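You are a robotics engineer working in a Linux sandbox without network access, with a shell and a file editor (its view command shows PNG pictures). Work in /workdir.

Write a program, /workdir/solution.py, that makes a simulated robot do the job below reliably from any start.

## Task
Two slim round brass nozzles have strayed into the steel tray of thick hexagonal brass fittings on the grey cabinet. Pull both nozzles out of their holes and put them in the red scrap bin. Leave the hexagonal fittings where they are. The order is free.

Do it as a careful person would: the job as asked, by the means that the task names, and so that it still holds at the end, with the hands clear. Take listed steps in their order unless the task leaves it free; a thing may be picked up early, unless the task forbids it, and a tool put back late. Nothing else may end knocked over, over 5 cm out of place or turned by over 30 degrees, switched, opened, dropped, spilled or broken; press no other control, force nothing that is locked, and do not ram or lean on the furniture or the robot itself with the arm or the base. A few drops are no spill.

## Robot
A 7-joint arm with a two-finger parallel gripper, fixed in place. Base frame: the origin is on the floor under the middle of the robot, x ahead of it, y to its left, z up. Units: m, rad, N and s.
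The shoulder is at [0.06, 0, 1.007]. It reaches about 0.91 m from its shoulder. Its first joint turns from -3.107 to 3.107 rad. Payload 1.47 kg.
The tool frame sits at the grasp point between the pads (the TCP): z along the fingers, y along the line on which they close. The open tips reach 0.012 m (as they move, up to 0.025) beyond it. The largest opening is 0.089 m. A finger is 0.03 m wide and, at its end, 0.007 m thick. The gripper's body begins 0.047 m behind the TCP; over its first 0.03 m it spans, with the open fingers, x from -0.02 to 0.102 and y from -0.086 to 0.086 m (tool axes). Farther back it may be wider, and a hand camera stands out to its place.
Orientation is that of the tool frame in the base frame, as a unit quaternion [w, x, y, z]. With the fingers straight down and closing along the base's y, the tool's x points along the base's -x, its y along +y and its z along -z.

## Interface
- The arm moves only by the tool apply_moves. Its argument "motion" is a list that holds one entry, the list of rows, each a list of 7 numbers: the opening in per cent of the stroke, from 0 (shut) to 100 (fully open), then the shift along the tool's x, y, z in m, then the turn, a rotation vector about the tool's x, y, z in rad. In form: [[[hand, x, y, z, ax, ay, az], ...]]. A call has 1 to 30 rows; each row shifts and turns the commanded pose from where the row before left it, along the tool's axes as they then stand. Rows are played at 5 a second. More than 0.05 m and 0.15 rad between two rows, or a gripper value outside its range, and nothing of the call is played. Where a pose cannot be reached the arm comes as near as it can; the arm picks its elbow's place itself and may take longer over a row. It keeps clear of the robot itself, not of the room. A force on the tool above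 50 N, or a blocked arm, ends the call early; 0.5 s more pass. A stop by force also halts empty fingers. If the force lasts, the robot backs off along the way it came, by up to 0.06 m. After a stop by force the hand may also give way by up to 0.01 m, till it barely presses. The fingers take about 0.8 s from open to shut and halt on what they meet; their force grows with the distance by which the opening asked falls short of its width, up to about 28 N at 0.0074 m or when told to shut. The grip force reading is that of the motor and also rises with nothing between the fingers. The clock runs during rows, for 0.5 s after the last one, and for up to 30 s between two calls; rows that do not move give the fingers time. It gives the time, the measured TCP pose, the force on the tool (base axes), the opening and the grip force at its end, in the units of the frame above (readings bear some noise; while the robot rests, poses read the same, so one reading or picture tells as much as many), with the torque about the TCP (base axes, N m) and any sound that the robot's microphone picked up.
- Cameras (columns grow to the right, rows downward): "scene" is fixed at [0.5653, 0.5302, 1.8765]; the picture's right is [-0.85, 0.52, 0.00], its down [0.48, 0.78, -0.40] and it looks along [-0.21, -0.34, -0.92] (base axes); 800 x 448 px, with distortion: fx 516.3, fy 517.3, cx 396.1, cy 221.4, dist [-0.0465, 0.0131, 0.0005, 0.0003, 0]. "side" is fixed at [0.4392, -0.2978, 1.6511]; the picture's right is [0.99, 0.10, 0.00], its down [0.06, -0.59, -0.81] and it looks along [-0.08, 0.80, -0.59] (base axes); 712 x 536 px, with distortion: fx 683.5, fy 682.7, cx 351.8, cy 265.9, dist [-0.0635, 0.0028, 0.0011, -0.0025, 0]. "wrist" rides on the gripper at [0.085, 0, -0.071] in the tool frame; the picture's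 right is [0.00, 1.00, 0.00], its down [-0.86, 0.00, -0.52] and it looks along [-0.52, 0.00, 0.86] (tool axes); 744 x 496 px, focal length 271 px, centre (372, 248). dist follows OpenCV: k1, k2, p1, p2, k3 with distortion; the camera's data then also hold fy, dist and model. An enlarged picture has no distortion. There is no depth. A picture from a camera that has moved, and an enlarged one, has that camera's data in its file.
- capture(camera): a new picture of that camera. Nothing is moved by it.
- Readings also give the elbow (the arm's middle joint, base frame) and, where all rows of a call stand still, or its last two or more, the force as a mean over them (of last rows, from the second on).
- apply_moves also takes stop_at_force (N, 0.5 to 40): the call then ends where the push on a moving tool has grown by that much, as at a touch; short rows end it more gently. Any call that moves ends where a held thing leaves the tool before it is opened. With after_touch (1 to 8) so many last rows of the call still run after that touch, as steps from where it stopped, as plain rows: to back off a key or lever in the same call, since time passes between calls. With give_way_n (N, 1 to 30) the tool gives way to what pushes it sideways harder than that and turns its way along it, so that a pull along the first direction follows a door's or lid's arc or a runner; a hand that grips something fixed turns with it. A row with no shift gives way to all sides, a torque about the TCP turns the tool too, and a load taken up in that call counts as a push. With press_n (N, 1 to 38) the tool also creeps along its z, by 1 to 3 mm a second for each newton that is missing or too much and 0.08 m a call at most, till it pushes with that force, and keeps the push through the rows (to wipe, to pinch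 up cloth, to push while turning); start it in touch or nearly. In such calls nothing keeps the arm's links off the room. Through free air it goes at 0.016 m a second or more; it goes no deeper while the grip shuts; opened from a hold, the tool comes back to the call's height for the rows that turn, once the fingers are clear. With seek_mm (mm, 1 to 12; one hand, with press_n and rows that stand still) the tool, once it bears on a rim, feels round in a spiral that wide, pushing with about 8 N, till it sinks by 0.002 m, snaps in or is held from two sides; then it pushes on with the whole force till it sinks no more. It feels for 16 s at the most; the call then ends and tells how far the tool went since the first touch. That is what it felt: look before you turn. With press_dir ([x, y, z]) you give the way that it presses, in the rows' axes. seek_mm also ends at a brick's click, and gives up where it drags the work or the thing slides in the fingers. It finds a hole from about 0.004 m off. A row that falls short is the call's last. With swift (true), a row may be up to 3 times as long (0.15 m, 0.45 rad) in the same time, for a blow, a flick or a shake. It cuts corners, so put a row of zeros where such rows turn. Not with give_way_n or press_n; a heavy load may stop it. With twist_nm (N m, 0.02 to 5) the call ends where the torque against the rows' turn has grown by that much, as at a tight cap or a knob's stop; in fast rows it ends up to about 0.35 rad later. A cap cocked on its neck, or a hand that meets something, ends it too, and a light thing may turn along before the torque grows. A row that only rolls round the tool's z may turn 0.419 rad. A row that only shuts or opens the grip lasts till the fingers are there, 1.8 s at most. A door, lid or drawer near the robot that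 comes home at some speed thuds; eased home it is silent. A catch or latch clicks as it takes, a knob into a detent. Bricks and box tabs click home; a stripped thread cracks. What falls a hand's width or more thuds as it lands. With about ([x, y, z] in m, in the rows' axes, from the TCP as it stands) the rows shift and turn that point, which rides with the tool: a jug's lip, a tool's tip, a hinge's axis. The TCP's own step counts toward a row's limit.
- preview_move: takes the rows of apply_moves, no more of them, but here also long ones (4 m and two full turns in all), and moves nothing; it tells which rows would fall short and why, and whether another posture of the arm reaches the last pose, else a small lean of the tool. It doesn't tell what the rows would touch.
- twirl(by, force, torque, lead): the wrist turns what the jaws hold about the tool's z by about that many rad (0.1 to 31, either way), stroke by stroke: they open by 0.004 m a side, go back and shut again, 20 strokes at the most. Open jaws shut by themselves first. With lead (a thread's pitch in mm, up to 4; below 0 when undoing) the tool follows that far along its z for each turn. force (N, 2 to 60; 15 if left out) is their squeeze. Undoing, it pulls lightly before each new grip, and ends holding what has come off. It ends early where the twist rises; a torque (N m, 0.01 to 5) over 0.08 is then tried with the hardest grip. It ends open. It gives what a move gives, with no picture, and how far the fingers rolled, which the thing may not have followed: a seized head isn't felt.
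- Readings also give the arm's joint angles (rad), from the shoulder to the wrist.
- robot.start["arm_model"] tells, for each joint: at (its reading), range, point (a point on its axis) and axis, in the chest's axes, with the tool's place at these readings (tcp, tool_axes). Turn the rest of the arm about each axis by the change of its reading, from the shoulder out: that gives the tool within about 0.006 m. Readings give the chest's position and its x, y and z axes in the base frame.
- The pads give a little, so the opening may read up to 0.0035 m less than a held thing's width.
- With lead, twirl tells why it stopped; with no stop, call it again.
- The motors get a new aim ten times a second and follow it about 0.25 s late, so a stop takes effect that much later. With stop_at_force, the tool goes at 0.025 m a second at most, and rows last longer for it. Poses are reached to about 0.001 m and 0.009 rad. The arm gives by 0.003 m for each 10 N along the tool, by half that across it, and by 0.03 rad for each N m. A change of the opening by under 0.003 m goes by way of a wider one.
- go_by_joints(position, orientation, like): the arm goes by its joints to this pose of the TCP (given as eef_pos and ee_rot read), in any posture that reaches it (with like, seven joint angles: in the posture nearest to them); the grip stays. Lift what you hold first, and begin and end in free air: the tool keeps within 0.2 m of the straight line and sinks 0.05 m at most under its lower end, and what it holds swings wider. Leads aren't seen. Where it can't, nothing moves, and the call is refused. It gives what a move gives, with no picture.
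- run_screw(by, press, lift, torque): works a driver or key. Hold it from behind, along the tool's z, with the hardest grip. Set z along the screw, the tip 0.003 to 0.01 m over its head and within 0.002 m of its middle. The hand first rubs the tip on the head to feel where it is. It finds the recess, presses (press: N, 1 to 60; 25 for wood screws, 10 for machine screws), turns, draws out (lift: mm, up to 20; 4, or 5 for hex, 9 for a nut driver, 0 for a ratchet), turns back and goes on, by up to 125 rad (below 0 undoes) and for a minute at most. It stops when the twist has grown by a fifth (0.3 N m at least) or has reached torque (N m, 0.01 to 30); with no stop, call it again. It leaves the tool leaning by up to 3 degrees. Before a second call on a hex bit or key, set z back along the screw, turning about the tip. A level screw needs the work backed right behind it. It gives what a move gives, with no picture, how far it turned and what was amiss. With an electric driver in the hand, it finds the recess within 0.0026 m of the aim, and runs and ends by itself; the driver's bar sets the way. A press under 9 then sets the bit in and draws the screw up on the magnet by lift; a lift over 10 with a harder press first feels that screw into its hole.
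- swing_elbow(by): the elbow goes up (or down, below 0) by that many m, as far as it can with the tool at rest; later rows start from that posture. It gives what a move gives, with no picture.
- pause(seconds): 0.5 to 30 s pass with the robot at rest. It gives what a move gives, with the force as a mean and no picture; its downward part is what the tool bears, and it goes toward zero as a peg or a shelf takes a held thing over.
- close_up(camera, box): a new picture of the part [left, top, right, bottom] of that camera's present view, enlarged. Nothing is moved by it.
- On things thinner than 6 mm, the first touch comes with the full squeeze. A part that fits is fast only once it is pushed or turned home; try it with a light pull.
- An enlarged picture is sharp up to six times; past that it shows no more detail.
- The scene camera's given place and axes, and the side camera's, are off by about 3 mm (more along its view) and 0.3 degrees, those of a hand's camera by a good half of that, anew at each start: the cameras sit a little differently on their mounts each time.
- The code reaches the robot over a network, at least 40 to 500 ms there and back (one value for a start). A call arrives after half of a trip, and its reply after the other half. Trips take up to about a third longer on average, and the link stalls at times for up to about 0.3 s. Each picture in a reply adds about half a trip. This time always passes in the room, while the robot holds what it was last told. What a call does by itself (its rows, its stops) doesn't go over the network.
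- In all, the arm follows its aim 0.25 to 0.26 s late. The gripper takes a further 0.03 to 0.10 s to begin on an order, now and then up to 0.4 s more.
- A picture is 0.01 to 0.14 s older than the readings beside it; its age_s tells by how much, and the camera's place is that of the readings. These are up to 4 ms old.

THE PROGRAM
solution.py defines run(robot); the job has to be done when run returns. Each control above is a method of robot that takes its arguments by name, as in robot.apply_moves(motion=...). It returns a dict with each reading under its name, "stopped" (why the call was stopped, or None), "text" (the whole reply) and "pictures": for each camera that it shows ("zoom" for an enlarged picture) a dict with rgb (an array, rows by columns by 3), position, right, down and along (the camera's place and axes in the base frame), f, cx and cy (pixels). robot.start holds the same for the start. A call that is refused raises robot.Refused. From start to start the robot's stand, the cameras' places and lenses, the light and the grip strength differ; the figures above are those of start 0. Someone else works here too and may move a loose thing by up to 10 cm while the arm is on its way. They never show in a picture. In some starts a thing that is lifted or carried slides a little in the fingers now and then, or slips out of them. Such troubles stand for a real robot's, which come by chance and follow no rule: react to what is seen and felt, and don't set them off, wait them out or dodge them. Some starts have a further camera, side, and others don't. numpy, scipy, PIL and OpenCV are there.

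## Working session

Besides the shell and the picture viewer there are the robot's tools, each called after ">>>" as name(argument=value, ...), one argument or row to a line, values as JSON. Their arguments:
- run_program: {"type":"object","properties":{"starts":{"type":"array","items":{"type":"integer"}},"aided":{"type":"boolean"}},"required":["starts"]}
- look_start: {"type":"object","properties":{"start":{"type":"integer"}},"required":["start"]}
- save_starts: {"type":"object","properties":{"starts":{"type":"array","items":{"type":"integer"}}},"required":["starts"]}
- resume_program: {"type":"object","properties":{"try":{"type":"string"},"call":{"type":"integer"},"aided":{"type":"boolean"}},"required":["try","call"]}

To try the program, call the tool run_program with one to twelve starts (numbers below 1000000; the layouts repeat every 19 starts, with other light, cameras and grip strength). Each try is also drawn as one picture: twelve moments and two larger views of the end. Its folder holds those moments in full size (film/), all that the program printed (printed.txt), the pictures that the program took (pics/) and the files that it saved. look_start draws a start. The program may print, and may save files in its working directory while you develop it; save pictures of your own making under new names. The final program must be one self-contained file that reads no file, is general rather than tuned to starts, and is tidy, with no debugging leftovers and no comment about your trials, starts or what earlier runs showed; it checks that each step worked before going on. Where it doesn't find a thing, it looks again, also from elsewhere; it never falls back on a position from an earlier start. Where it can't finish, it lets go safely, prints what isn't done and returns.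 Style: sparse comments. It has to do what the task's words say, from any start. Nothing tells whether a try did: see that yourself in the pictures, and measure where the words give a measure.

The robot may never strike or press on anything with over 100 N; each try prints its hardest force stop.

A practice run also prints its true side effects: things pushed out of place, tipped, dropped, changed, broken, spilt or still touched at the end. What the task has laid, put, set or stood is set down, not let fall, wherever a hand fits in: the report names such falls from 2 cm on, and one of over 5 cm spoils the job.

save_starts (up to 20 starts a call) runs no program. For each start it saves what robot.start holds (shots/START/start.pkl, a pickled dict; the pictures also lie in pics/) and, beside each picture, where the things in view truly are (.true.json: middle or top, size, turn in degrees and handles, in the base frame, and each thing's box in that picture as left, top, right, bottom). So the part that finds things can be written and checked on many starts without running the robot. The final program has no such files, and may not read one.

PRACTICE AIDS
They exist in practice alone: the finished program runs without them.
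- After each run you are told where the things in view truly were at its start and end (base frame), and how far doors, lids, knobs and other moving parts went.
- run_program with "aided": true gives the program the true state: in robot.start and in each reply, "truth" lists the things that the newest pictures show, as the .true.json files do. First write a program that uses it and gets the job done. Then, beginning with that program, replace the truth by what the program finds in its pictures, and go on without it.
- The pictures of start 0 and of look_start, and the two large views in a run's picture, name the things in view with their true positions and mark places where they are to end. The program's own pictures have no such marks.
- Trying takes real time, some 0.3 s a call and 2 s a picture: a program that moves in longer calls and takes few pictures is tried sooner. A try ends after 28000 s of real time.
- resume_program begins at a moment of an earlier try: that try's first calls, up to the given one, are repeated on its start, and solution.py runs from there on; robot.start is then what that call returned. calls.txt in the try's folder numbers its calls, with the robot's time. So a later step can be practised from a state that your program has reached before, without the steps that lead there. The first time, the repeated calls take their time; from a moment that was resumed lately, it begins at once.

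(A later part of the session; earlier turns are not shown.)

>>> run_program(
  starts=[0,1,2,3,5,6,7,12,16,17,18,13],
  aided=true,
)

```text
start 0: the program ran to its end; ended at 58 s after 39 calls; force stops 0; side effects: none; picture: runs/005_start0/film.png
truly, at the start (base frame, m): brass nozzle middle [0.461, 0.465, 0.979], turned -135.0 degrees; scrap bin middle [0.543, 0.303, 1.028], turned -45.0 degrees; brass nozzle middle [0.382, 0.387, 0.979], turned -135.0 degrees
truly, at the end (base frame, m): brass nozzle middle [0.525, 0.286, 0.995], turned -134.0 degrees; scrap bin middle [0.543, 0.303, 1.028], turned -45.0 degrees; brass nozzle middle [0.561, 0.321, 0.995], turned -134.0 degrees; brass fitting middle [0.538, 0.492, 0.979], turned -22.0 degrees; brass fitting middle [0.513, 0.517, 0.979], turned 98.0 degrees; brass fitting middle [0.565, 0.466, 0.979], turned 47.0 degrees; brass fitting middle [0.591, 0.44, 0.979], turned -78.0 degrees; finished parts tray middle [0.578, 0.426, 0.965], turned -135.0 degrees; brass fitting middle [0.564, 0.517, 0.979], turned 32.0 degrees; brass fitting middle [0.538, 0.544, 0.979], turned 164.0 degrees; brass fitting middle [0.617, 0.414, 0.979], turned 105.0 degrees; brass fitting middle [0.59, 0.492, 0.979], turned 112.0 degrees; brass fitting middle [0.617, 0.465, 0.979], turned -18.0 degrees; brass fitting middle [0.643, 0.44, 0.979], turned -136.0 degrees; brass fitting middle [0.591, 0.544, 0.979], turned -5.0 degrees; brass fitting middle [0.565, 0.57, 0.979], turned 93.0 degrees
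1 0.465 1.16 ] 33.3 [0.4579, 0.4635, 1.1606] [-0.5, -0.7, 0.0] 0.0446 [0.815, 0.058, 0.063, 1.632, -0.065, 0.913, 0.115]  []
MOVE [0.461 0.465 1.05 ] 34.8 [0.463, 0.4658, 1.0498] [0.4, 0.2, -0.1] 0.0446 [0.799, 0.094, 0.07, 1.904, -0.084, 0.6, 0.134]  []
   SEE [('noz', [0.461, 0.465, 0.979], 0), ('bin', [0.543, 0.303, 1.028], 0), ('noz', [0.561, 0.321, 0.995], 0)]
MOVE [0.457 0.461 1.006] 37.6 [0.4556, 0.4615, 1.0066] [0.6, 0.7, 0.5] 0.0446 [0.798, 0.106, 0.072, 2.016, -0.098, 0.482, 0.164]  []
MOVE [0.457 0.461 1.006] 39.1 [0.4571, 0.4609, 1.0065] [0.3, -0.1, 1.8] 0.0156 [0.799, 0.11, 0.07, 2.009, -0.117, 0.489, 0.168]  []
MOVE [0.457 0.461 1.035] 40.6 [0.4579, 0.4598, 1.0349] [0.5, 0.7, -1.1] 0.0156 [0.791, 0.084, 0.077, 1.955, -0.082, 0.572, 0.136]  []
MOVE [0.457 0.461 1.165] 42.3 [0.4543, 0.4605, 1.167] [-1.2, -0.5, -0.3] 0.0156 [0.784, 0.045, 0.098, 1.63, -0.068, 0.927, 0.119]  []
   SEE [('noz', [0.459, 0.465, 1.14], 0), ('bin', [0.543, 0.303, 1.028], 0), ('noz', [0.561, 0.321, 0.995], 0)]
MOVE [0.522 0.282 1.165] 44.7 [0.5229, 0.2832, 1.1638] [0.0, 0.2, -0.6] 0.0156 [0.613, -0.166, -0.105, 1.864, 0.159, 0.922, -0.346]  []
   SEE [('noz', [0.528, 0.287, 1.136], 0), ('bin', [0.543, 0.303, 1.028], 0), ('noz', [0.561, 0.321, 0.995], 0)]
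MOVE [0.522 0.282 1.04 ] 46.7 [0.5215, 0.2821, 1.0375] [-0.1, 1.3, -0.7] 0.0156 [0.7, -0.136, -0.178, 2.194, 0.213, 0.564, -0.421]  []
MOVE [0.522 0.282 1.   ] 49.7 [0.5212, 0.2812, 1.0227] [0.5, -0.2, -0.2] 0.0156 [0.7, -0.119, -0.18, 2.211, 0.232, 0.543, -0.438] stopped in row 11: the force on the tool changed by as much as was ask []
MOVE [0.521 0.281 1.023] 50.9 [0.5214, 0.2808, 1.0224] [0.3, -0.1, 0.0] 0.0325 [0.698, -0.122, -0.176, 2.22, 0.227, 0.527, -0.429]  []
MOVE [0.522 0.282 1.165] 52.6 [0.5227, 0.2852, 1.1679] [0.6, 0.4, -0.1] 0.0325 [0.667, -0.162, -0.15, 1.847, 0.145, 0.934, -0.33]  []
MOVE [0.523 0.285 1.168] 53.5 [0.5235, 0.284, 1.1674] [0.3, 0.7, 0.2] 0.0325 [0.665, -0.159, -0.152, 1.841, 0.143, 0.942, -0.332]  []
MOVE [0.523 0.316 1.22 ] 55.3 [0.5216, 0.3162, 1.2176] [-0.8, 0.2, -0.7] 0.0885 [0.679, -0.08, -0.113, 1.621, 0.12, 1.072, -0.253]  []
   SEE [('noz', [0.525, 0.286, 0.995], 0), ('bin', [0.543, 0.303, 1.028], 0), ('noz', [0.561, 0.321, 0.995], 0)]
MOVE [0.424 0.387 1.2  ] 57.5 [0.4244, 0.3868, 1.2022] [0.2, 0.1, -0.4] 0.0885 [0.754, -0.197, 0.059, 1.791, -0.005, 1.004, 0.031]  []
   SEE [('noz', [0.525, 0.286, 0.995], 0), ('bin', [0.543, 0.303, 1.028], 0), ('noz', [0.561, 0.321, 0.995], 0)]

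start 1: the program ran to its end; ended at 55 s after 39 calls; force stops 0; side effects: none; picture: runs/005_start1/film.png
truly, at the start (base frame, m): brass nozzle middle [0.496, 0.501, 0.979], turned -135.0 degrees; scrap bin middle [0.578, 0.338, 1.028], turned -45.0 degrees; brass nozzle middle [0.418, 0.422, 0.979], turned -135.0 degrees
truly, at the end (base frame, m): brass nozzle middle [0.563, 0.323, 0.995], turned -134.0 degrees; scrap bin middle [0.578, 0.338, 1.028], turned -45.0 degrees; brass nozzle middle [0.595, 0.356, 0.995], turned -138.0 degrees; brass fitting middle [0.574, 0.527, 0.979], turned -22.0 degrees; brass fitting middle [0.548, 0.552, 0.979], turned 98.0 degrees; brass fitting middle [0.6, 0.501, 0.979], turned 47.0 degrees; brass fitting middle [0.626, 0.475, 0.979], turned -78.0 degrees; finished parts tray middle [0.613, 0.462, 0.965], turned -135.0 degrees; brass fitting middle [0.6, 0.553, 0.979], turned 32.0 degrees; brass fitting middle [0.574, 0.579, 0.979], turned 164.0 degrees; brass fitting middle [0.652, 0.449, 0.979], turned 105.0 degrees; brass fitting middle [0.626, 0.527, 0.979], turned 112.0 degrees; brass fitting middle [0.652, 0.501, 0.979], turned -18.0 degrees; brass fitting middle [0.678, 0.475, 0.979], turned -136.0 degrees; brass fitting middle [0.626, 0.579, 0.979], turned -5.0 degrees; brass fitting middle [0.6, 0.605, 0.979], turned 93.0 degrees
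2.4 [0.4939, 0.5005, 1.1566] [-0.7, 0.7, -0.3] 0.0447 [0.904, 0.248, -0.038, 1.4, -0.052, 0.955, 0.103]  []
MOVE [0.496 0.501 1.05 ] 33.8 [0.4962, 0.5014, 1.0514] [0.5, 0.0, -0.5] 0.0447 [0.888, 0.257, -0.028, 1.691, -0.054, 0.651, 0.113]  []
   SEE [('noz', [0.496, 0.501, 0.979], 0), ('bin', [0.578, 0.338, 1.028], 0), ('noz', [0.595, 0.356, 0.995], 0)]
MOVE [0.492 0.497 1.006] 36.4 [0.4924, 0.4974, 1.006] [-0.2, 0.7, -0.3] 0.0447 [0.881, 0.274, -0.023, 1.796, -0.056, 0.536, 0.112]  []
MOVE [0.492 0.497 1.006] 37.7 [0.4911, 0.4966, 1.0067] [-0.4, 0.3, 1.3] 0.0157 [0.887, 0.269, -0.026, 1.801, -0.065, 0.534, 0.129]  []
MOVE [0.492 0.497 1.035] 39.1 [0.4922, 0.497, 1.0351] [-0.7, -0.2, -0.4] 0.0157 [0.883, 0.25, -0.021, 1.745, -0.061, 0.613, 0.122]  []
MOVE [0.492 0.497 1.165] 40.9 [0.4896, 0.4965, 1.165] [-0.3, -0.3, -0.1] 0.0157 [0.871, 0.227, 0.0, 1.405, -0.052, 0.967, 0.106]  []
   SEE [('noz', [0.494, 0.501, 1.137], 0), ('bin', [0.578, 0.338, 1.028], 0), ('noz', [0.595, 0.356, 0.995], 0)]
MOVE [0.557 0.317 1.165] 43.0 [0.5569, 0.3165, 1.1646] [-0.3, -0.1, -0.9] 0.0157 [0.637, -0.003, -0.112, 1.686, 0.161, 0.942, -0.326]  []
   SEE [('noz', [0.562, 0.321, 1.137], 0), ('bin', [0.578, 0.338, 1.028], 0), ('noz', [0.595, 0.356, 0.995], 0)]
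MOVE [0.557 0.317 1.04 ] 44.9 [0.5577, 0.3174, 1.0405] [0.2, -0.4, -0.8] 0.0157 [0.628, 0.026, -0.091, 2.004, 0.232, 0.597, -0.4]  []
MOVE [0.557 0.317 1.   ] 48.0 [0.5588, 0.3181, 1.0225] [-0.3, 0.7, -1.3] 0.0157 [0.627, 0.047, -0.087, 2.032, 0.251, 0.552, -0.419] stopped in row 12: the force on the tool changed by as much as was ask []
MOVE [0.559 0.318 1.022] 49.0 [0.5581, 0.3173, 1.0228] [0.1, 0.2, -0.1] 0.0322 [0.627, 0.042, -0.086, 2.039, 0.248, 0.545, -0.424]  []
MOVE [0.557 0.317 1.165] 50.8 [0.557, 0.3186, 1.1662] [-0.6, -0.1, -0.7] 0.0322 [0.607, -0.003, -0.079, 1.682, 0.162, 0.937, -0.319]  []
MOVE [0.557 0.319 1.166] 51.6 [0.5568, 0.3189, 1.1658] [0.6, 0.6, -0.8] 0.0322 [0.607, -0.003, -0.079, 1.684, 0.162, 0.937, -0.319]  []
MOVE [0.559 0.351 1.22 ] 52.8 [0.5602, 0.3496, 1.2202] [0.6, -0.5, 0.9] 0.0888 [0.623, 0.112, -0.054, 1.384, 0.127, 1.122, -0.239]  []
   SEE [('noz', [0.563, 0.323, 0.995], 0), ('bin', [0.578, 0.338, 1.028], 0), ('noz', [0.595, 0.356, 0.995], 0)]
MOVE [0.46  0.422 1.2  ] 54.6 [0.4591, 0.4225, 1.1993] [0.3, -0.8, 0.4] 0.0888 [0.75, -0.023, 0.07, 1.611, -0.021, 1.016, 0.042]  []
   SEE [('noz', [0.563, 0.323, 0.995], 0), ('bin', [0.578, 0.338, 1.028], 0), ('noz', [0.595, 0.356, 0.995], 0)]

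start 2: the program ran to its end; ended at 70 s after 39 calls; force stops 0; side effects: none; picture: runs/005_start2/film.png
truly, at the start (base frame, m): brass nozzle middle [0.567, 0.501, 0.979], turned -135.0 degrees; scrap bin middle [0.649, 0.338, 1.028], turned -45.0 degrees; brass nozzle middle [0.489, 0.422, 0.979], turned -135.0 degrees
truly, at the end (base frame, m): brass nozzle middle [0.634, 0.322, 0.995], turned -136.0 degrees; scrap bin middle [0.649, 0.338, 1.028], turned -45.0 degrees; brass nozzle middle [0.669, 0.356, 0.995], turned -134.0 degrees; brass fitting middle [0.645, 0.527, 0.979], turned -22.0 degrees; brass fitting middle [0.619, 0.552, 0.979], turned 98.0 degrees; brass fitting middle [0.671, 0.501, 0.979], turned 47.0 degrees; brass fitting middle [0.697, 0.475, 0.979], turned -78.0 degrees; finished parts tray middle [0.684, 0.462, 0.965], turned -135.0 degrees; brass fitting middle [0.67, 0.553, 0.979], turned 32.0 degrees; brass fitting middle [0.644, 0.579, 0.979], turned 164.0 degrees; brass fitting middle [0.723, 0.449, 0.979], turned 105.0 degrees; brass fitting middle [0.696, 0.527, 0.979], turned 112.0 degrees; brass fitting middle [0.723, 0.501, 0.979], turned -18.0 degrees; brass fitting middle [0.749, 0.475, 0.979], turned -136.0 degrees; brass fitting middle [0.697, 0.579, 0.979], turned -5.0 degrees; brass fitting middle [0.671, 0.605, 0.979], turned 93.0 degrees
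0.567 0.501 1.16 ] 40.0 [0.5681, 0.4978, 1.1653] [0.3, -0.1, 0.3] 0.0443 [0.744, 0.478, 0.047, 1.042, -0.019, 1.084, -0.003]  []
MOVE [0.567 0.501 1.05 ] 42.0 [0.5673, 0.5013, 1.0474] [-0.4, -0.7, 1.1] 0.0443 [0.738, 0.433, 0.052, 1.454, -0.033, 0.71, 0.01]  []
   SEE [('noz', [0.567, 0.501, 0.979], 0), ('bin', [0.649, 0.338, 1.028], 0), ('noz', [0.669, 0.356, 0.995], 0)]
MOVE [0.563 0.497 1.006] 45.2 [0.5626, 0.4975, 1.0057] [-0.4, 0.5, 0.6] 0.0443 [0.731, 0.435, 0.058, 1.571, -0.028, 0.592, 0.009]  []
MOVE [0.563 0.497 1.006] 46.8 [0.5623, 0.4972, 1.0062] [0.5, 0.0, 1.3] 0.0156 [0.733, 0.435, 0.056, 1.566, -0.031, 0.602, 0.012]  []
MOVE [0.563 0.497 1.035] 48.5 [0.5635, 0.4973, 1.0345] [0.0, -0.7, 0.0] 0.0156 [0.73, 0.421, 0.059, 1.503, -0.03, 0.679, 0.009]  []
MOVE [0.563 0.497 1.165] 50.4 [0.5611, 0.4965, 1.1663] [-0.2, 0.8, -0.1] 0.0156 [0.733, 0.45, 0.072, 1.08, -0.035, 1.075, 0.009]  []
   SEE [('noz', [0.566, 0.501, 1.139], 0), ('bin', [0.649, 0.338, 1.028], 0), ('noz', [0.669, 0.356, 0.995], 0)]
MOVE [0.628 0.317 1.165] 54.0 [0.628, 0.3176, 1.1637] [0.2, 0.4, -0.3] 0.0156 [0.428, 0.227, 0.038, 1.401, 0.185, 1.004, -0.382]  []
   SEE [('noz', [0.633, 0.323, 1.137], 0), ('bin', [0.649, 0.338, 1.028], 0), ('noz', [0.669, 0.356, 0.995], 0)]
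MOVE [0.628 0.317 1.04 ] 57.4 [0.6289, 0.3148, 1.0428] [-0.2, -0.9, -1.9] 0.0156 [0.412, 0.229, 0.061, 1.74, 0.241, 0.668, -0.468]  []
MOVE [0.628 0.317 1.   ] 60.9 [0.6289, 0.3168, 1.0224] [0.2, 0.1, 0.3] 0.0156 [0.48, 0.246, -0.007, 1.775, 0.279, 0.62, -0.497] stopped in row 13: the force on the tool changed by as much as was ask []
MOVE [0.629 0.317 1.022] 62.6 [0.629, 0.3167, 1.0224] [0.3, -0.2, 0.2] 0.0323 [0.48, 0.246, -0.007, 1.775, 0.279, 0.62, -0.497]  []
MOVE [0.628 0.317 1.165] 64.6 [0.6269, 0.318, 1.1629] [-0.5, -0.2, 0.2] 0.0323 [0.473, 0.223, -0.014, 1.408, 0.201, 1.004, -0.389]  []
MOVE [0.627 0.318 1.163] 65.7 [0.6268, 0.3182, 1.1641] [0.0, 0.0, 0.3] 0.0323 [0.473, 0.223, -0.014, 1.405, 0.201, 1.005, -0.389]  []
MOVE [0.63  0.351 1.22 ] 67.2 [0.6312, 0.3496, 1.2196] [-0.1, 0.2, -1.0] 0.0889 [0.504, 0.374, -0.002, 1.031, 0.155, 1.216, -0.298]  []
   SEE [('noz', [0.634, 0.322, 0.995], 0), ('bin', [0.649, 0.338, 1.028], 0), ('noz', [0.669, 0.356, 0.995], 0)]
MOVE [0.531 0.422 1.2  ] 69.7 [0.5304, 0.4236, 1.2007] [0.4, 0.4, -0.3] 0.0889 [0.675, 0.166, 0.056, 1.382, 0.023, 1.052, -0.061]  []
   SEE [('noz', [0.634, 0.322, 0.995], 0), ('bin', [0.649, 0.338, 1.028], 0), ('noz', [0.669, 0.356, 0.995], 0)]

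start 3: the program ran to its end; ended at 61 s after 39 calls; force stops 0; side effects: none; picture: runs/005_start3/film.png
truly, at the start (base frame, m): brass nozzle middle [0.461, 0.536, 0.979], turned -135.0 degrees; scrap bin middle [0.543, 0.373, 1.028], turned -45.0 degrees; brass nozzle middle [0.382, 0.458, 0.979], turned -135.0 degrees
truly, at the end (base frame, m): brass nozzle middle [0.526, 0.356, 0.995], turned -134.0 degrees; scrap bin middle [0.543, 0.373, 1.028], turned -45.0 degrees; brass nozzle middle [0.561, 0.39, 0.995], turned -135.0 degrees; brass fitting middle [0.538, 0.562, 0.979], turned -22.0 degrees; brass fitting middle [0.513, 0.588, 0.979], turned 98.0 degrees; brass fitting middle [0.565, 0.536, 0.979], turned 47.0 degrees; brass fitting middle [0.591, 0.511, 0.979], turned -78.0 degrees; finished parts tray middle [0.578, 0.497, 0.965], turned -135.0 degrees; brass fitting middle [0.564, 0.588, 0.979], turned 32.0 degrees; brass fitting middle [0.538, 0.615, 0.979], turned 164.0 degrees; brass fitting middle [0.617, 0.485, 0.979], turned 105.0 degrees; brass fitting middle [0.59, 0.562, 0.979], turned 112.0 degrees; brass fitting middle [0.617, 0.536, 0.979], turned -18.0 degrees; brass fitting middle [0.643, 0.51, 0.979], turned -136.0 degrees; brass fitting middle [0.591, 0.615, 0.979], turned -5.0 degrees; brass fitting middle [0.565, 0.641, 0.979], turned 93.0 degrees
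0.461 0.536 1.16 ] 34.1 [0.4616, 0.534, 1.1612] [-0.5, 0.1, -0.1] 0.0447 [0.906, 0.278, 0.056, 1.346, -0.12, 0.986, 0.208]  []
MOVE [0.461 0.536 1.05 ] 36.4 [0.4602, 0.5397, 1.046] [-0.3, -0.6, 0.3] 0.0447 [0.902, 0.291, 0.056, 1.653, -0.162, 0.672, 0.265]  []
   SEE [('noz', [0.461, 0.536, 0.979], 0), ('bin', [0.543, 0.373, 1.028], 0), ('noz', [0.561, 0.39, 0.995], 0)]
MOVE [0.457 0.532 1.006] 39.1 [0.4558, 0.5292, 1.0085] [0.5, -0.2, 0.1] 0.0447 [0.897, 0.279, 0.052, 1.777, -0.178, 0.559, 0.283]  []
MOVE [0.457 0.532 1.006] 41.4 [0.4562, 0.5314, 1.0056] [-0.7, 0.0, 1.5] 0.0156 [0.899, 0.288, 0.051, 1.773, -0.182, 0.552, 0.288]  []
MOVE [0.457 0.532 1.035] 42.9 [0.4574, 0.533, 1.0336] [-0.6, -0.6, -0.1] 0.0156 [0.894, 0.274, 0.059, 1.712, -0.168, 0.628, 0.271]  []
MOVE [0.457 0.532 1.165] 44.7 [0.456, 0.5308, 1.1669] [0.2, 0.2, -0.2] 0.0156 [0.888, 0.26, 0.084, 1.354, -0.141, 0.998, 0.222]  []
   SEE [('noz', [0.462, 0.536, 1.14], 0), ('bin', [0.543, 0.373, 1.028], 0), ('noz', [0.561, 0.39, 0.995], 0)]
MOVE [0.522 0.352 1.165] 47.4 [0.5226, 0.3546, 1.1634] [-0.5, 0.1, 0.0] 0.0156 [0.656, -0.033, -0.028, 1.726, 0.101, 0.918, -0.197]  []
   SEE [('noz', [0.528, 0.36, 1.136], 1), ('bin', [0.543, 0.373, 1.028], 0), ('noz', [0.561, 0.39, 0.995], 0)]
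MOVE [0.522 0.352 1.04 ] 49.5 [0.5238, 0.3489, 1.0401] [-0.7, -0.2, -0.7] 0.0156 [0.646, -0.01, -0.017, 2.053, 0.152, 0.571, -0.264]  []
MOVE [0.522 0.352 1.   ] 52.7 [0.5203, 0.3503, 1.0221] [0.0, 0.1, 0.5] 0.0156 [0.646, 0.0, -0.012, 2.093, 0.157, 0.518, -0.267] stopped in row 13: the force on the tool changed by as much as was ask []
MOVE [0.52  0.35  1.022] 54.4 [0.5204, 0.3503, 1.0221] [0.4, -1.1, -0.2] 0.0316 [0.646, 0.0, -0.012, 2.093, 0.157, 0.52, -0.267]  []
MOVE [0.522 0.352 1.165] 56.8 [0.5234, 0.3524, 1.1676] [0.0, 0.3, 0.2] 0.0316 [0.625, -0.037, -0.002, 1.719, 0.105, 0.925, -0.202]  []
MOVE [0.523 0.352 1.168] 57.7 [0.5225, 0.3526, 1.1668] [0.3, 0.6, 0.3] 0.0316 [0.627, -0.04, -0.002, 1.724, 0.105, 0.922, -0.201]  []
MOVE [0.523 0.387 1.22 ] 59.1 [0.5229, 0.3867, 1.2186] [0.0, 0.5, -0.2] 0.0884 [0.649, 0.077, 0.031, 1.438, 0.054, 1.093, -0.117]  []
   SEE [('noz', [0.526, 0.356, 0.995], 0), ('bin', [0.543, 0.373, 1.028], 0), ('noz', [0.561, 0.39, 0.995], 0)]
MOVE [0.424 0.458 1.2  ] 61.1 [0.4236, 0.4563, 1.199] [-0.6, 0.0, -0.8] 0.0884 [0.768, -0.017, 0.152, 1.609, -0.079, 1.012, 0.162]  []
   SEE [('noz', [0.526, 0.356, 0.995], 0), ('bin', [0.543, 0.373, 1.028], 0), ('noz', [0.561, 0.39, 0.995], 0)]

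start 5: the program ran to its end; ended at 30 s after 19 calls; force stops 0; side effects: none; picture: runs/005_start5/film.png
truly, at the start (base frame, m): brass nozzle middle [0.496, 0.501, 0.979], turned -135.0 degrees; scrap bin middle [0.578, 0.338, 1.028], turned -45.0 degrees; brass nozzle middle [0.418, 0.422, 0.979], turned -135.0 degrees
truly, at the end (base frame, m): brass nozzle middle [0.496, 0.501, 0.979], turned -135.0 degrees; scrap bin middle [0.578, 0.338, 1.028], turned -45.0 degrees; brass nozzle middle [0.419, 0.422, 0.979], turned -138.0 degrees; brass fitting middle [0.574, 0.527, 0.979], turned -22.0 degrees; brass fitting middle [0.548, 0.552, 0.979], turned 98.0 degrees; brass fitting middle [0.6, 0.501, 0.979], turned 47.0 degrees; brass fitting middle [0.626, 0.475, 0.979], turned -78.0 degrees; finished parts tray middle [0.613, 0.462, 0.965], turned -135.0 degrees; brass fitting middle [0.6, 0.553, 0.979], turned 32.0 degrees; brass fitting middle [0.652, 0.449, 0.979], turned 105.0 degrees; brass fitting middle [0.574, 0.579, 0.979], turned 164.0 degrees; brass fitting middle [0.626, 0.527, 0.979], turned 112.0 degrees; brass fitting middle [0.652, 0.501, 0.979], turned -18.0 degrees; brass fitting middle [0.678, 0.475, 0.979], turned -136.0 degrees; brass fitting middle [0.626, 0.579, 0.979], turned -5.0 degrees; brass fitting middle [0.6, 0.605, 0.979], turned 93.0 degrees
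MOVE [0.282 0.146 1.282] 1.1 [0.2817, 0.1441, 1.282] [0.3, -0.4, -0.1] 0.0888 [1.222, -0.476, -0.34, 1.487, -0.18, 2.101, -2.316]  []
MOVE [0.282 0.146 1.282] 5.3 [0.2825, 0.1474, 1.2819] [0.0, -0.1, 0.4] 0.0888 [0.628, -0.419, -0.024, 1.485, -0.01, 2.077, -0.187]  []
MOVE [0.559 0.351 1.22 ] 8.6 [0.5579, 0.3495, 1.2241] [-0.3, -0.6, -0.4] 0.0888 [0.6, 0.106, -0.028, 1.382, 0.126, 1.126, -0.234]  []
   SEE [('noz', [0.496, 0.501, 0.979], 0), ('bin', [0.578, 0.338, 1.028], 0), ('noz', [0.418, 0.422, 0.979], 0)]
MOVE [0.46  0.422 1.2  ] 11.0 [0.4628, 0.4244, 1.1966] [0.3, 1.0, -0.8] 0.0888 [0.724, -0.019, 0.093, 1.623, -0.021, 0.99, 0.04]  []
   SEE [('noz', [0.496, 0.501, 0.979], 0), ('bin', [0.578, 0.338, 1.028], 0), ('noz', [0.418, 0.422, 0.979], 0)]
MOVE [0.418 0.422 1.16 ] 12.6 [0.4182, 0.4202, 1.1617] [0.5, -0.2, 0.7] 0.044 [0.745, -0.143, 0.126, 1.848, -0.037, 0.897, 0.099]  []
MOVE [0.418 0.422 1.05 ] 14.2 [0.4185, 0.4233, 1.0487] [-0.9, -0.4, 0.4] 0.044 [0.73, -0.108, 0.145, 2.138, -0.065, 0.571, 0.141]  []
   SEE [('noz', [0.496, 0.501, 0.979], 0), ('bin', [0.578, 0.338, 1.028], 0), ('noz', [0.418, 0.422, 0.979], 0)]
MOVE [0.414 0.418 1.006] 17.1 [0.4121, 0.4148, 1.0065] [0.2, -0.2, 0.6] 0.044 [0.723, -0.099, 0.15, 2.253, -0.08, 0.447, 0.159]  []
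MOVE [0.414 0.418 1.006] 18.6 [0.4133, 0.4185, 1.0065] [-0.9, 0.0, 1.7] 0.0156 [0.728, -0.084, 0.148, 2.234, -0.059, 0.457, 0.136]  []
MOVE [0.414 0.418 1.035] 20.1 [0.4142, 0.4193, 1.0354] [0.6, 0.9, 0.2] 0.0001 [0.724, -0.113, 0.154, 2.183, -0.068, 0.532, 0.147]  []
MOVE [0.414 0.418 1.165] 21.1 [0.4142, 0.4195, 1.037] [-0.1, -0.1, 0.7] 0.0001 [0.723, -0.117, 0.155, 2.182, -0.066, 0.532, 0.147] stopped in row 1: the held thing left the tool; the commanded pose is  []
   SEE [('noz', [0.496, 0.501, 0.979], 0), ('bin', [0.578, 0.338, 1.028], 0), ('noz', [0.419, 0.422, 0.979], 0)]
HALT
MOVE [0.414 0.42  1.16 ] 23.3 [0.4145, 0.4192, 1.1585] [0.1, 1.1, -0.4] 0.0001 [0.716, -0.154, 0.159, 1.869, -0.033, 0.888, 0.11]  []
MOVE [0.559 0.351 1.22 ] 26.1 [0.5595, 0.3535, 1.2201] [0.3, -0.3, 0.2] 0.089 [0.572, 0.113, 0.009, 1.386, 0.115, 1.114, -0.23]  []
   SEE [('noz', [0.496, 0.501, 0.979], 0), ('bin', [0.578, 0.338, 1.028], 0), ('noz', [0.419, 0.422, 0.979], 0)]
MOVE [0.46  0.422 1.2  ] 29.1 [0.4621, 0.4209, 1.1996] [0.4, 0.2, 0.4] 0.089 [0.689, -0.023, 0.122, 1.611, -0.014, 1.012, 0.028]  []
   SEE [('noz', [0.496, 0.501, 0.979], 0), ('bin', [0.578, 0.338, 1.028], 0), ('noz', [0.419, 0.422, 0.979], 0)]

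start 6: the program ran to its end; ended at 55 s after 39 calls; force stops 0; side effects: none; picture: runs/005_start6/film.png
truly, at the start (base frame, m): brass nozzle middle [0.567, 0.501, 0.979], turned -135.0 degrees; scrap bin middle [0.649, 0.338, 1.028], turned -45.0 degrees; brass nozzle middle [0.489, 0.422, 0.979], turned -135.0 degrees
truly, at the end (base frame, m): brass nozzle middle [0.633, 0.32, 0.995], turned -136.0 degrees; scrap bin middle [0.649, 0.338, 1.028], turned -45.0 degrees; brass nozzle middle [0.668, 0.355, 0.995], turned -135.0 degrees; brass fitting middle [0.645, 0.527, 0.979], turned -22.0 degrees; brass fitting middle [0.619, 0.552, 0.979], turned 98.0 degrees; brass fitting middle [0.671, 0.501, 0.979], turned 47.0 degrees; brass fitting middle [0.697, 0.475, 0.979], turned -78.0 degrees; finished parts tray middle [0.684, 0.462, 0.965], turned -135.0 degrees; brass fitting middle [0.67, 0.553, 0.979], turned 32.0 degrees; brass fitting middle [0.644, 0.579, 0.979], turned 164.0 degrees; brass fitting middle [0.723, 0.449, 0.979], turned 105.0 degrees; brass fitting middle [0.696, 0.527, 0.979], turned 112.0 degrees; brass fitting middle [0.723, 0.501, 0.979], turned -18.0 degrees; brass fitting middle [0.749, 0.475, 0.979], turned -136.0 degrees; brass fitting middle [0.697, 0.579, 0.979], turned -5.0 degrees; brass fitting middle [0.671, 0.605, 0.979], turned 93.0 degrees
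501 1.16 ] 32.5 [0.5699, 0.5008, 1.1576] [-0.3, -0.6, 1.0] 0.0444 [0.761, 0.482, 0.023, 1.058, -0.009, 1.059, -0.005]  []
MOVE [0.567 0.501 1.05 ] 34.0 [0.5657, 0.5003, 1.0519] [0.8, 0.0, 0.5] 0.0444 [0.754, 0.428, 0.031, 1.443, -0.014, 0.731, 0.002]  []
   SEE [('noz', [0.567, 0.501, 0.979], 0), ('bin', [0.649, 0.338, 1.028], 0), ('noz', [0.668, 0.355, 0.995], 0)]
MOVE [0.563 0.497 1.006] 36.6 [0.5619, 0.4969, 1.0053] [0.0, -1.0, -0.6] 0.0444 [0.75, 0.435, 0.035, 1.566, -0.017, 0.602, 0.005]  []
MOVE [0.563 0.497 1.006] 37.4 [0.5632, 0.4968, 1.0066] [-1.0, -0.9, 0.6] 0.0158 [0.752, 0.436, 0.031, 1.564, -0.021, 0.6, 0.005]  []
MOVE [0.563 0.497 1.035] 38.8 [0.5629, 0.4973, 1.0334] [-0.4, 0.5, -0.1] 0.0158 [0.75, 0.419, 0.035, 1.51, -0.021, 0.672, 0.005]  []
MOVE [0.563 0.497 1.165] 40.6 [0.5617, 0.4969, 1.1644] [-0.2, -0.1, -0.4] 0.0158 [0.749, 0.447, 0.047, 1.093, -0.026, 1.061, 0.005]  []
   SEE [('noz', [0.567, 0.502, 1.137], 1), ('bin', [0.649, 0.338, 1.028], 0), ('noz', [0.668, 0.355, 0.995], 0)]
MOVE [0.628 0.317 1.165] 42.7 [0.6285, 0.3189, 1.1648] [-0.3, -0.5, -1.1] 0.0158 [0.447, 0.232, 0.017, 1.391, 0.188, 1.011, -0.384]  []
   SEE [('noz', [0.634, 0.323, 1.138], 1), ('bin', [0.649, 0.338, 1.028], 0), ('noz', [0.668, 0.355, 0.995], 0)]
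MOVE [0.628 0.317 1.04 ] 44.6 [0.6281, 0.3164, 1.04] [-1.0, 0.4, -0.9] 0.0158 [0.508, 0.227, -0.04, 1.752, 0.29, 0.656, -0.499]  []
MOVE [0.628 0.317 1.   ] 47.8 [0.6282, 0.3155, 1.0228] [0.1, 0.0, 0.6] 0.0158 [0.504, 0.241, -0.035, 1.782, 0.297, 0.618, -0.511] stopped in row 13: the force on the tool changed by as much as was ask []
MOVE [0.628 0.316 1.023] 48.8 [0.6283, 0.3156, 1.0227] [-0.2, 0.4, -1.3] 0.0315 [0.508, 0.243, -0.038, 1.777, 0.283, 0.623, -0.501]  []
MOVE [0.628 0.317 1.165] 50.4 [0.6277, 0.3164, 1.1658] [-0.4, 0.0, 0.2] 0.0315 [0.496, 0.229, -0.045, 1.388, 0.208, 1.025, -0.393]  []
MOVE [0.628 0.316 1.166] 51.2 [0.6277, 0.3164, 1.1653] [0.3, 0.3, -0.2] 0.0315 [0.492, 0.225, -0.044, 1.398, 0.218, 1.012, -0.398]  []
MOVE [0.63  0.351 1.22 ] 52.6 [0.6309, 0.3503, 1.2203] [0.2, 0.3, 0.8] 0.0886 [0.525, 0.379, -0.031, 1.019, 0.168, 1.225, -0.302]  []
   SEE [('noz', [0.633, 0.32, 0.995], 0), ('bin', [0.649, 0.338, 1.028], 0), ('noz', [0.668, 0.355, 0.995], 0)]
MOVE [0.531 0.422 1.2  ] 54.3 [0.5315, 0.4237, 1.1985] [-0.6, 0.4, 0.0] 0.0886 [0.702, 0.164, 0.024, 1.391, 0.024, 1.042, -0.066]  []
   SEE [('noz', [0.633, 0.32, 0.995], 0), ('bin', [0.649, 0.338, 1.028], 0), ('noz', [0.668, 0.355, 0.995], 0)]

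start 7: the program ran to its end; ended at 53 s after 39 calls; force stops 0; side effects: none; picture: runs/005_start7/film.png
truly, at the start (base frame, m): brass nozzle middle [0.461, 0.536, 0.979], turned -135.0 degrees; scrap bin middle [0.543, 0.373, 1.028], turned -45.0 degrees; brass nozzle middle [0.382, 0.458, 0.979], turned -135.0 degrees
truly, at the end (base frame, m): brass nozzle middle [0.527, 0.357, 0.995], turned -134.0 degrees; scrap bin middle [0.543, 0.373, 1.028], turned -45.0 degrees; brass nozzle middle [0.56, 0.393, 0.995], turned -135.0 degrees; brass fitting middle [0.538, 0.562, 0.979], turned -22.0 degrees; brass fitting middle [0.513, 0.588, 0.979], turned 98.0 degrees; brass fitting middle [0.565, 0.536, 0.979], turned 47.0 degrees; brass fitting middle [0.591, 0.511, 0.979], turned -78.0 degrees; finished parts tray middle [0.578, 0.497, 0.965], turned -135.0 degrees; brass fitting middle [0.564, 0.588, 0.979], turned 32.0 degrees; brass fitting middle [0.617, 0.485, 0.979], turned 105.0 degrees; brass fitting middle [0.538, 0.615, 0.979], turned 164.0 degrees; brass fitting middle [0.59, 0.562, 0.979], turned 112.0 degrees; brass fitting middle [0.617, 0.536, 0.979], turned -18.0 degrees; brass fitting middle [0.643, 0.51, 0.979], turned -136.0 degrees; brass fitting middle [0.591, 0.615, 0.979], turned -5.0 degrees; brass fitting middle [0.565, 0.641, 0.979], turned 93.0 degrees
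6 1.16 ] 31.1 [0.4614, 0.5365, 1.1633] [0.2, -0.2, -0.8] 0.0444 [0.939, 0.288, 0.019, 1.323, -0.112, 0.998, 0.204]  []
MOVE [0.461 0.536 1.05 ] 33.2 [0.4618, 0.5331, 1.0475] [1.1, -0.3, -1.1] 0.0444 [0.925, 0.274, 0.021, 1.674, -0.141, 0.665, 0.246]  []
   SEE [('noz', [0.461, 0.536, 0.979], 0), ('bin', [0.543, 0.373, 1.028], 0), ('noz', [0.56, 0.393, 0.995], 0)]
MOVE [0.457 0.532 1.006] 35.6 [0.4551, 0.5336, 1.0082] [-0.2, 0.2, -0.6] 0.0444 [0.934, 0.29, 0.017, 1.765, -0.169, 0.559, 0.283]  []
MOVE [0.457 0.532 1.006] 36.9 [0.4569, 0.532, 1.0068] [-0.6, 0.0, 2.6] 0.0155 [0.93, 0.29, 0.017, 1.77, -0.168, 0.552, 0.278]  []
MOVE [0.457 0.532 1.035] 38.4 [0.4559, 0.5314, 1.0344] [0.5, -0.2, -0.9] 0.0155 [0.925, 0.265, 0.026, 1.723, -0.155, 0.623, 0.264]  []
MOVE [0.457 0.532 1.165] 40.0 [0.457, 0.531, 1.1643] [-0.2, 0.1, -1.2] 0.0155 [0.913, 0.262, 0.052, 1.356, -0.122, 0.993, 0.211]  []
   SEE [('noz', [0.462, 0.536, 1.137], 0), ('bin', [0.543, 0.373, 1.028], 0), ('noz', [0.56, 0.393, 0.995], 0)]
MOVE [0.522 0.352 1.165] 42.1 [0.5212, 0.3525, 1.1637] [0.1, 0.3, -1.7] 0.0155 [0.682, -0.042, -0.056, 1.737, 0.105, 0.915, -0.194]  []
   SEE [('noz', [0.526, 0.357, 1.136], 1), ('bin', [0.543, 0.373, 1.028], 0), ('noz', [0.56, 0.393, 0.995], 0)]
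MOVE [0.522 0.352 1.04 ] 44.0 [0.5228, 0.3522, 1.0412] [0.3, 0.9, -1.4] 0.0155 [0.674, -0.009, -0.04, 2.049, 0.145, 0.569, -0.257]  []
MOVE [0.522 0.352 1.   ] 47.0 [0.5225, 0.3517, 1.0224] [-1.3, -0.7, 1.2] 0.0155 [0.672, 0.007, -0.037, 2.086, 0.157, 0.518, -0.269] stopped in row 12: the force on the tool changed by as much as was ask []
MOVE [0.522 0.352 1.022] 48.0 [0.5224, 0.3518, 1.0223] [0.6, 0.2, 0.5] 0.0322 [0.672, 0.007, -0.035, 2.086, 0.147, 0.517, -0.251]  []
MOVE [0.522 0.352 1.165] 49.6 [0.5219, 0.3507, 1.1626] [-0.5, 0.5, -1.3] 0.0322 [0.651, -0.044, -0.028, 1.738, 0.103, 0.916, -0.206]  []
MOVE [0.522 0.351 1.163] 50.4 [0.5218, 0.3509, 1.1636] [-0.7, -0.5, 0.2] 0.0322 [0.651, -0.049, -0.028, 1.749, 0.108, 0.902, -0.209]  []
MOVE [0.523 0.387 1.22 ] 51.6 [0.5208, 0.389, 1.2217] [-0.1, 1.2, -1.2] 0.0886 [0.675, 0.077, 0.009, 1.431, 0.052, 1.098, -0.106]  []
   SEE [('noz', [0.527, 0.357, 0.995], 0), ('bin', [0.543, 0.373, 1.028], 0), ('noz', [0.56, 0.393, 0.995], 0)]
MOVE [0.424 0.458 1.2  ] 53.2 [0.4254, 0.4566, 1.201] [-0.3, -0.4, 0.5] 0.0886 [0.791, -0.007, 0.129, 1.588, -0.082, 1.026, 0.161]  []
   SEE [('noz', [0.527, 0.357, 0.995], 0), ('bin', [0.543, 0.373, 1.028], 0), ('noz', [0.56, 0.393, 0.995], 0)]

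start 12: the program ran to its end; ended at 66 s after 39 calls; force stops 0; side effects: none; picture: runs/005_start12/film.png
truly, at the start (base frame, m): brass nozzle middle [0.496, 0.501, 0.979], turned -135.0 degrees; scrap bin middle [0.578, 0.338, 1.028], turned -45.0 degrees; brass nozzle middle [0.418, 0.422, 0.979], turned -135.0 degrees
truly, at the end (base frame, m): brass nozzle middle [0.56, 0.322, 0.995], turned -142.0 degrees; scrap bin middle [0.578, 0.338, 1.028], turned -45.0 degrees; brass nozzle middle [0.595, 0.356, 0.995], turned -129.0 degrees; brass fitting middle [0.574, 0.527, 0.979], turned -22.0 degrees; brass fitting middle [0.548, 0.552, 0.979], turned 98.0 degrees; brass fitting middle [0.6, 0.501, 0.979], turned 47.0 degrees; brass fitting middle [0.626, 0.475, 0.979], turned -78.0 degrees; finished parts tray middle [0.613, 0.462, 0.965], turned -135.0 degrees; brass fitting middle [0.6, 0.553, 0.979], turned 32.0 degrees; brass fitting middle [0.652, 0.449, 0.979], turned 105.0 degrees; brass fitting middle [0.574, 0.579, 0.979], turned 164.0 degrees; brass fitting middle [0.626, 0.527, 0.979], turned 112.0 degrees; brass fitting middle [0.652, 0.501, 0.979], turned -18.0 degrees; brass fitting middle [0.678, 0.475, 0.979], turned -136.0 degrees; brass fitting middle [0.626, 0.579, 0.979], turned -5.0 degrees; brass fitting middle [0.6, 0.605, 0.979], turned 93.0 degrees
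.496 0.501 1.16 ] 39.3 [0.4936, 0.4993, 1.1666] [0.8, 0.3, 0.5] 0.0441 [0.981, 0.257, -0.136, 1.361, -0.007, 0.991, 0.079]  []
MOVE [0.496 0.501 1.05 ] 40.9 [0.496, 0.5018, 1.0486] [0.0, -0.6, 0.9] 0.0441 [0.969, 0.258, -0.117, 1.698, -0.019, 0.641, 0.091]  []
   SEE [('noz', [0.496, 0.501, 0.979], 0), ('bin', [0.578, 0.338, 1.028], 0), ('noz', [0.595, 0.356, 0.995], 0)]
MOVE [0.492 0.497 1.006] 44.6 [0.4906, 0.4964, 1.0071] [0.1, -0.4, 0.2] 0.0441 [1.028, 0.269, -0.178, 1.808, 0.009, 0.525, 0.077]  []
MOVE [0.492 0.497 1.006] 46.0 [0.4925, 0.4972, 1.0067] [-0.6, -1.1, 2.4] 0.0158 [1.025, 0.279, -0.178, 1.789, 0.012, 0.545, 0.073]  []
MOVE [0.492 0.497 1.035] 47.7 [0.4921, 0.4968, 1.0354] [0.4, 0.6, -1.1] 0.0158 [1.019, 0.25, -0.171, 1.749, 0.009, 0.606, 0.065]  []
MOVE [0.492 0.497 1.165] 49.6 [0.493, 0.4956, 1.1638] [0.8, -0.9, 0.2] 0.0158 [0.997, 0.236, -0.157, 1.401, 0.0, 0.962, 0.07]  []
   SEE [('noz', [0.498, 0.501, 1.136], 0), ('bin', [0.578, 0.338, 1.028], 0), ('noz', [0.595, 0.356, 0.995], 0)]
MOVE [0.557 0.317 1.165] 52.3 [0.5573, 0.318, 1.1634] [-0.3, -0.3, -1.3] 0.0158 [0.78, 0.0, -0.255, 1.684, 0.162, 0.941, -0.312]  []
   SEE [('noz', [0.562, 0.322, 1.137], 0), ('bin', [0.578, 0.338, 1.028], 0), ('noz', [0.595, 0.356, 0.995], 0)]
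MOVE [0.557 0.317 1.04 ] 54.5 [0.5542, 0.3151, 1.0425] [0.4, 0.0, 0.0] 0.0158 [0.768, 0.01, -0.23, 2.019, 0.225, 0.593, -0.403]  []
MOVE [0.557 0.317 1.   ] 57.7 [0.5547, 0.3174, 1.0229] [-0.6, 0.5, 1.2] 0.0158 [0.766, 0.033, -0.222, 2.049, 0.248, 0.543, -0.421] stopped in row 12: the force on the tool changed by as much as was ask []
MOVE [0.555 0.317 1.023] 59.0 [0.5549, 0.3174, 1.0228] [0.4, 0.5, 0.6] 0.0325 [0.764, 0.035, -0.222, 2.046, 0.264, 0.55, -0.431]  []
MOVE [0.557 0.317 1.165] 60.7 [0.5555, 0.3163, 1.1651] [0.4, 0.5, -0.5] 0.0325 [0.735, -0.009, -0.211, 1.688, 0.168, 0.946, -0.325]  []
MOVE [0.556 0.316 1.165] 61.7 [0.5559, 0.3163, 1.1662] [0.4, -0.3, 0.0] 0.0325 [0.738, -0.012, -0.209, 1.693, 0.152, 0.934, -0.311]  []
MOVE [0.559 0.351 1.22 ] 63.1 [0.5591, 0.3516, 1.22] [-0.5, -0.1, -0.6] 0.0888 [0.744, 0.115, -0.185, 1.384, 0.154, 1.124, -0.251]  []
   SEE [('noz', [0.56, 0.322, 0.995], 0), ('bin', [0.578, 0.338, 1.028], 0), ('noz', [0.595, 0.356, 0.995], 0)]
MOVE [0.46  0.422 1.2  ] 65.4 [0.463, 0.4221, 1.1988] [0.1, -0.5, 0.7] 0.0888 [0.874, -0.019, -0.059, 1.611, -0.023, 1.007, 0.04]  []
   SEE [('noz', [0.56, 0.322, 0.995], 0), ('bin', [0.578, 0.338, 1.028], 0), ('noz', [0.595, 0.356, 0.995], 0)]

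start 16: the program ran to its end; ended at 63 s after 39 calls; force stops 0; side effects: none; picture: runs/005_start16/film.png
truly, at the start (base frame, m): brass nozzle middle [0.567, 0.501, 0.979], turned -135.0 degrees; scrap bin middle [0.649, 0.338, 1.028], turned -45.0 degrees; brass nozzle middle [0.489, 0.422, 0.979], turned -135.0 degrees
truly, at the end (base frame, m): brass nozzle middle [0.632, 0.324, 0.995], turned -136.0 degrees; scrap bin middle [0.649, 0.338, 1.028], turned -45.0 degrees; brass nozzle middle [0.668, 0.357, 0.995], turned -135.0 degrees; brass fitting middle [0.645, 0.527, 0.979], turned -22.0 degrees; brass fitting middle [0.619, 0.552, 0.979], turned 98.0 degrees; brass fitting middle [0.671, 0.501, 0.979], turned 47.0 degrees; brass fitting middle [0.697, 0.475, 0.979], turned -78.0 degrees; finished parts tray middle [0.684, 0.462, 0.965], turned -135.0 degrees; brass fitting middle [0.67, 0.553, 0.979], turned 32.0 degrees; brass fitting middle [0.723, 0.449, 0.979], turned 105.0 degrees; brass fitting middle [0.644, 0.579, 0.979], turned 164.0 degrees; brass fitting middle [0.697, 0.527, 0.979], turned 112.0 degrees; brass fitting middle [0.723, 0.501, 0.979], turned -18.0 degrees; brass fitting middle [0.749, 0.475, 0.979], turned -136.0 degrees; brass fitting middle [0.697, 0.579, 0.979], turned -5.0 degrees; brass fitting middle [0.671, 0.605, 0.979], turned 93.0 degrees
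37.4 [0.5646, 0.5031, 1.1603] [-0.6, 0.5, -0.7] 0.0447 [0.846, 0.478, -0.098, 1.058, 0.061, 1.068, -0.031]  []
MOVE [0.567 0.501 1.05 ] 38.9 [0.5691, 0.5001, 1.0497] [0.6, -0.3, -0.3] 0.0447 [0.84, 0.438, -0.082, 1.436, 0.063, 0.728, -0.049]  []
   SEE [('noz', [0.567, 0.501, 0.979], 0), ('bin', [0.649, 0.338, 1.028], 0), ('noz', [0.668, 0.357, 0.995], 0)]
MOVE [0.563 0.497 1.006] 41.8 [0.5629, 0.4965, 1.0072] [0.2, -0.4, 0.1] 0.0447 [0.876, 0.435, -0.119, 1.566, 0.094, 0.602, -0.061]  []
MOVE [0.563 0.497 1.006] 43.3 [0.5628, 0.4966, 1.0063] [0.5, -0.5, 1.4] 0.0157 [0.873, 0.436, -0.115, 1.567, 0.098, 0.599, -0.073]  []
MOVE [0.563 0.497 1.035] 44.8 [0.5619, 0.4974, 1.0336] [-0.5, -0.1, -1.6] 0.0157 [0.881, 0.417, -0.122, 1.517, 0.077, 0.667, -0.049]  []
MOVE [0.563 0.497 1.165] 46.7 [0.563, 0.4996, 1.1654] [-0.2, -0.7, -0.5] 0.0157 [0.853, 0.469, -0.112, 1.056, 0.063, 1.082, -0.03]  []
   SEE [('noz', [0.568, 0.504, 1.138], 1), ('bin', [0.649, 0.338, 1.028], 0), ('noz', [0.668, 0.357, 0.995], 0)]
MOVE [0.628 0.317 1.165] 50.0 [0.6289, 0.3152, 1.1639] [0.2, -0.3, -0.1] 0.0157 [0.574, 0.23, -0.141, 1.395, 0.234, 1.018, -0.41]  []
   SEE [('noz', [0.634, 0.32, 1.137], 1), ('bin', [0.649, 0.338, 1.028], 0), ('noz', [0.668, 0.357, 0.995], 0)]
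MOVE [0.628 0.317 1.04 ] 52.2 [0.6264, 0.3156, 1.0415] [1.1, 0.7, -0.6] 0.0157 [0.565, 0.223, -0.105, 1.749, 0.302, 0.672, -0.503]  []
MOVE [0.628 0.317 1.   ] 55.5 [0.6276, 0.3184, 1.0223] [0.3, 1.2, 0.6] 0.0157 [0.628, 0.248, -0.168, 1.773, 0.351, 0.63, -0.548] stopped in row 13: the force on the tool changed by as much as was ask []
MOVE [0.628 0.318 1.022] 56.7 [0.6276, 0.3184, 1.0223] [-0.3, 0.6, -0.4] 0.0323 [0.635, 0.248, -0.173, 1.773, 0.332, 0.63, -0.524]  []
MOVE [0.628 0.317 1.165] 58.4 [0.6276, 0.3167, 1.1666] [-0.4, 0.8, -0.1] 0.0323 [0.613, 0.227, -0.182, 1.393, 0.244, 1.019, -0.412]  []
MOVE [0.628 0.317 1.167] 59.3 [0.6263, 0.3159, 1.1667] [-0.5, -0.1, -0.4] 0.0323 [0.607, 0.22, -0.178, 1.405, 0.258, 1.014, -0.429]  []
MOVE [0.63  0.351 1.22 ] 60.7 [0.6307, 0.352, 1.2182] [-0.1, -0.2, -0.2] 0.0888 [0.616, 0.374, -0.162, 1.042, 0.232, 1.211, -0.33]  []
   SEE [('noz', [0.632, 0.324, 0.995], 0), ('bin', [0.649, 0.338, 1.028], 0), ('noz', [0.668, 0.357, 0.995], 0)]
MOVE [0.531 0.422 1.2  ] 62.8 [0.5319, 0.4221, 1.201] [-0.4, -0.7, -0.9] 0.0888 [0.813, 0.173, -0.108, 1.37, 0.061, 1.065, -0.08]  []
   SEE [('noz', [0.632, 0.324, 0.995], 0), ('bin', [0.649, 0.338, 1.028], 0), ('noz', [0.668, 0.357, 0.995], 0)]

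start 17: the program ran to its end; ended at 59 s after 39 calls; force stops 0; side effects: none; picture: runs/005_start17/film.png
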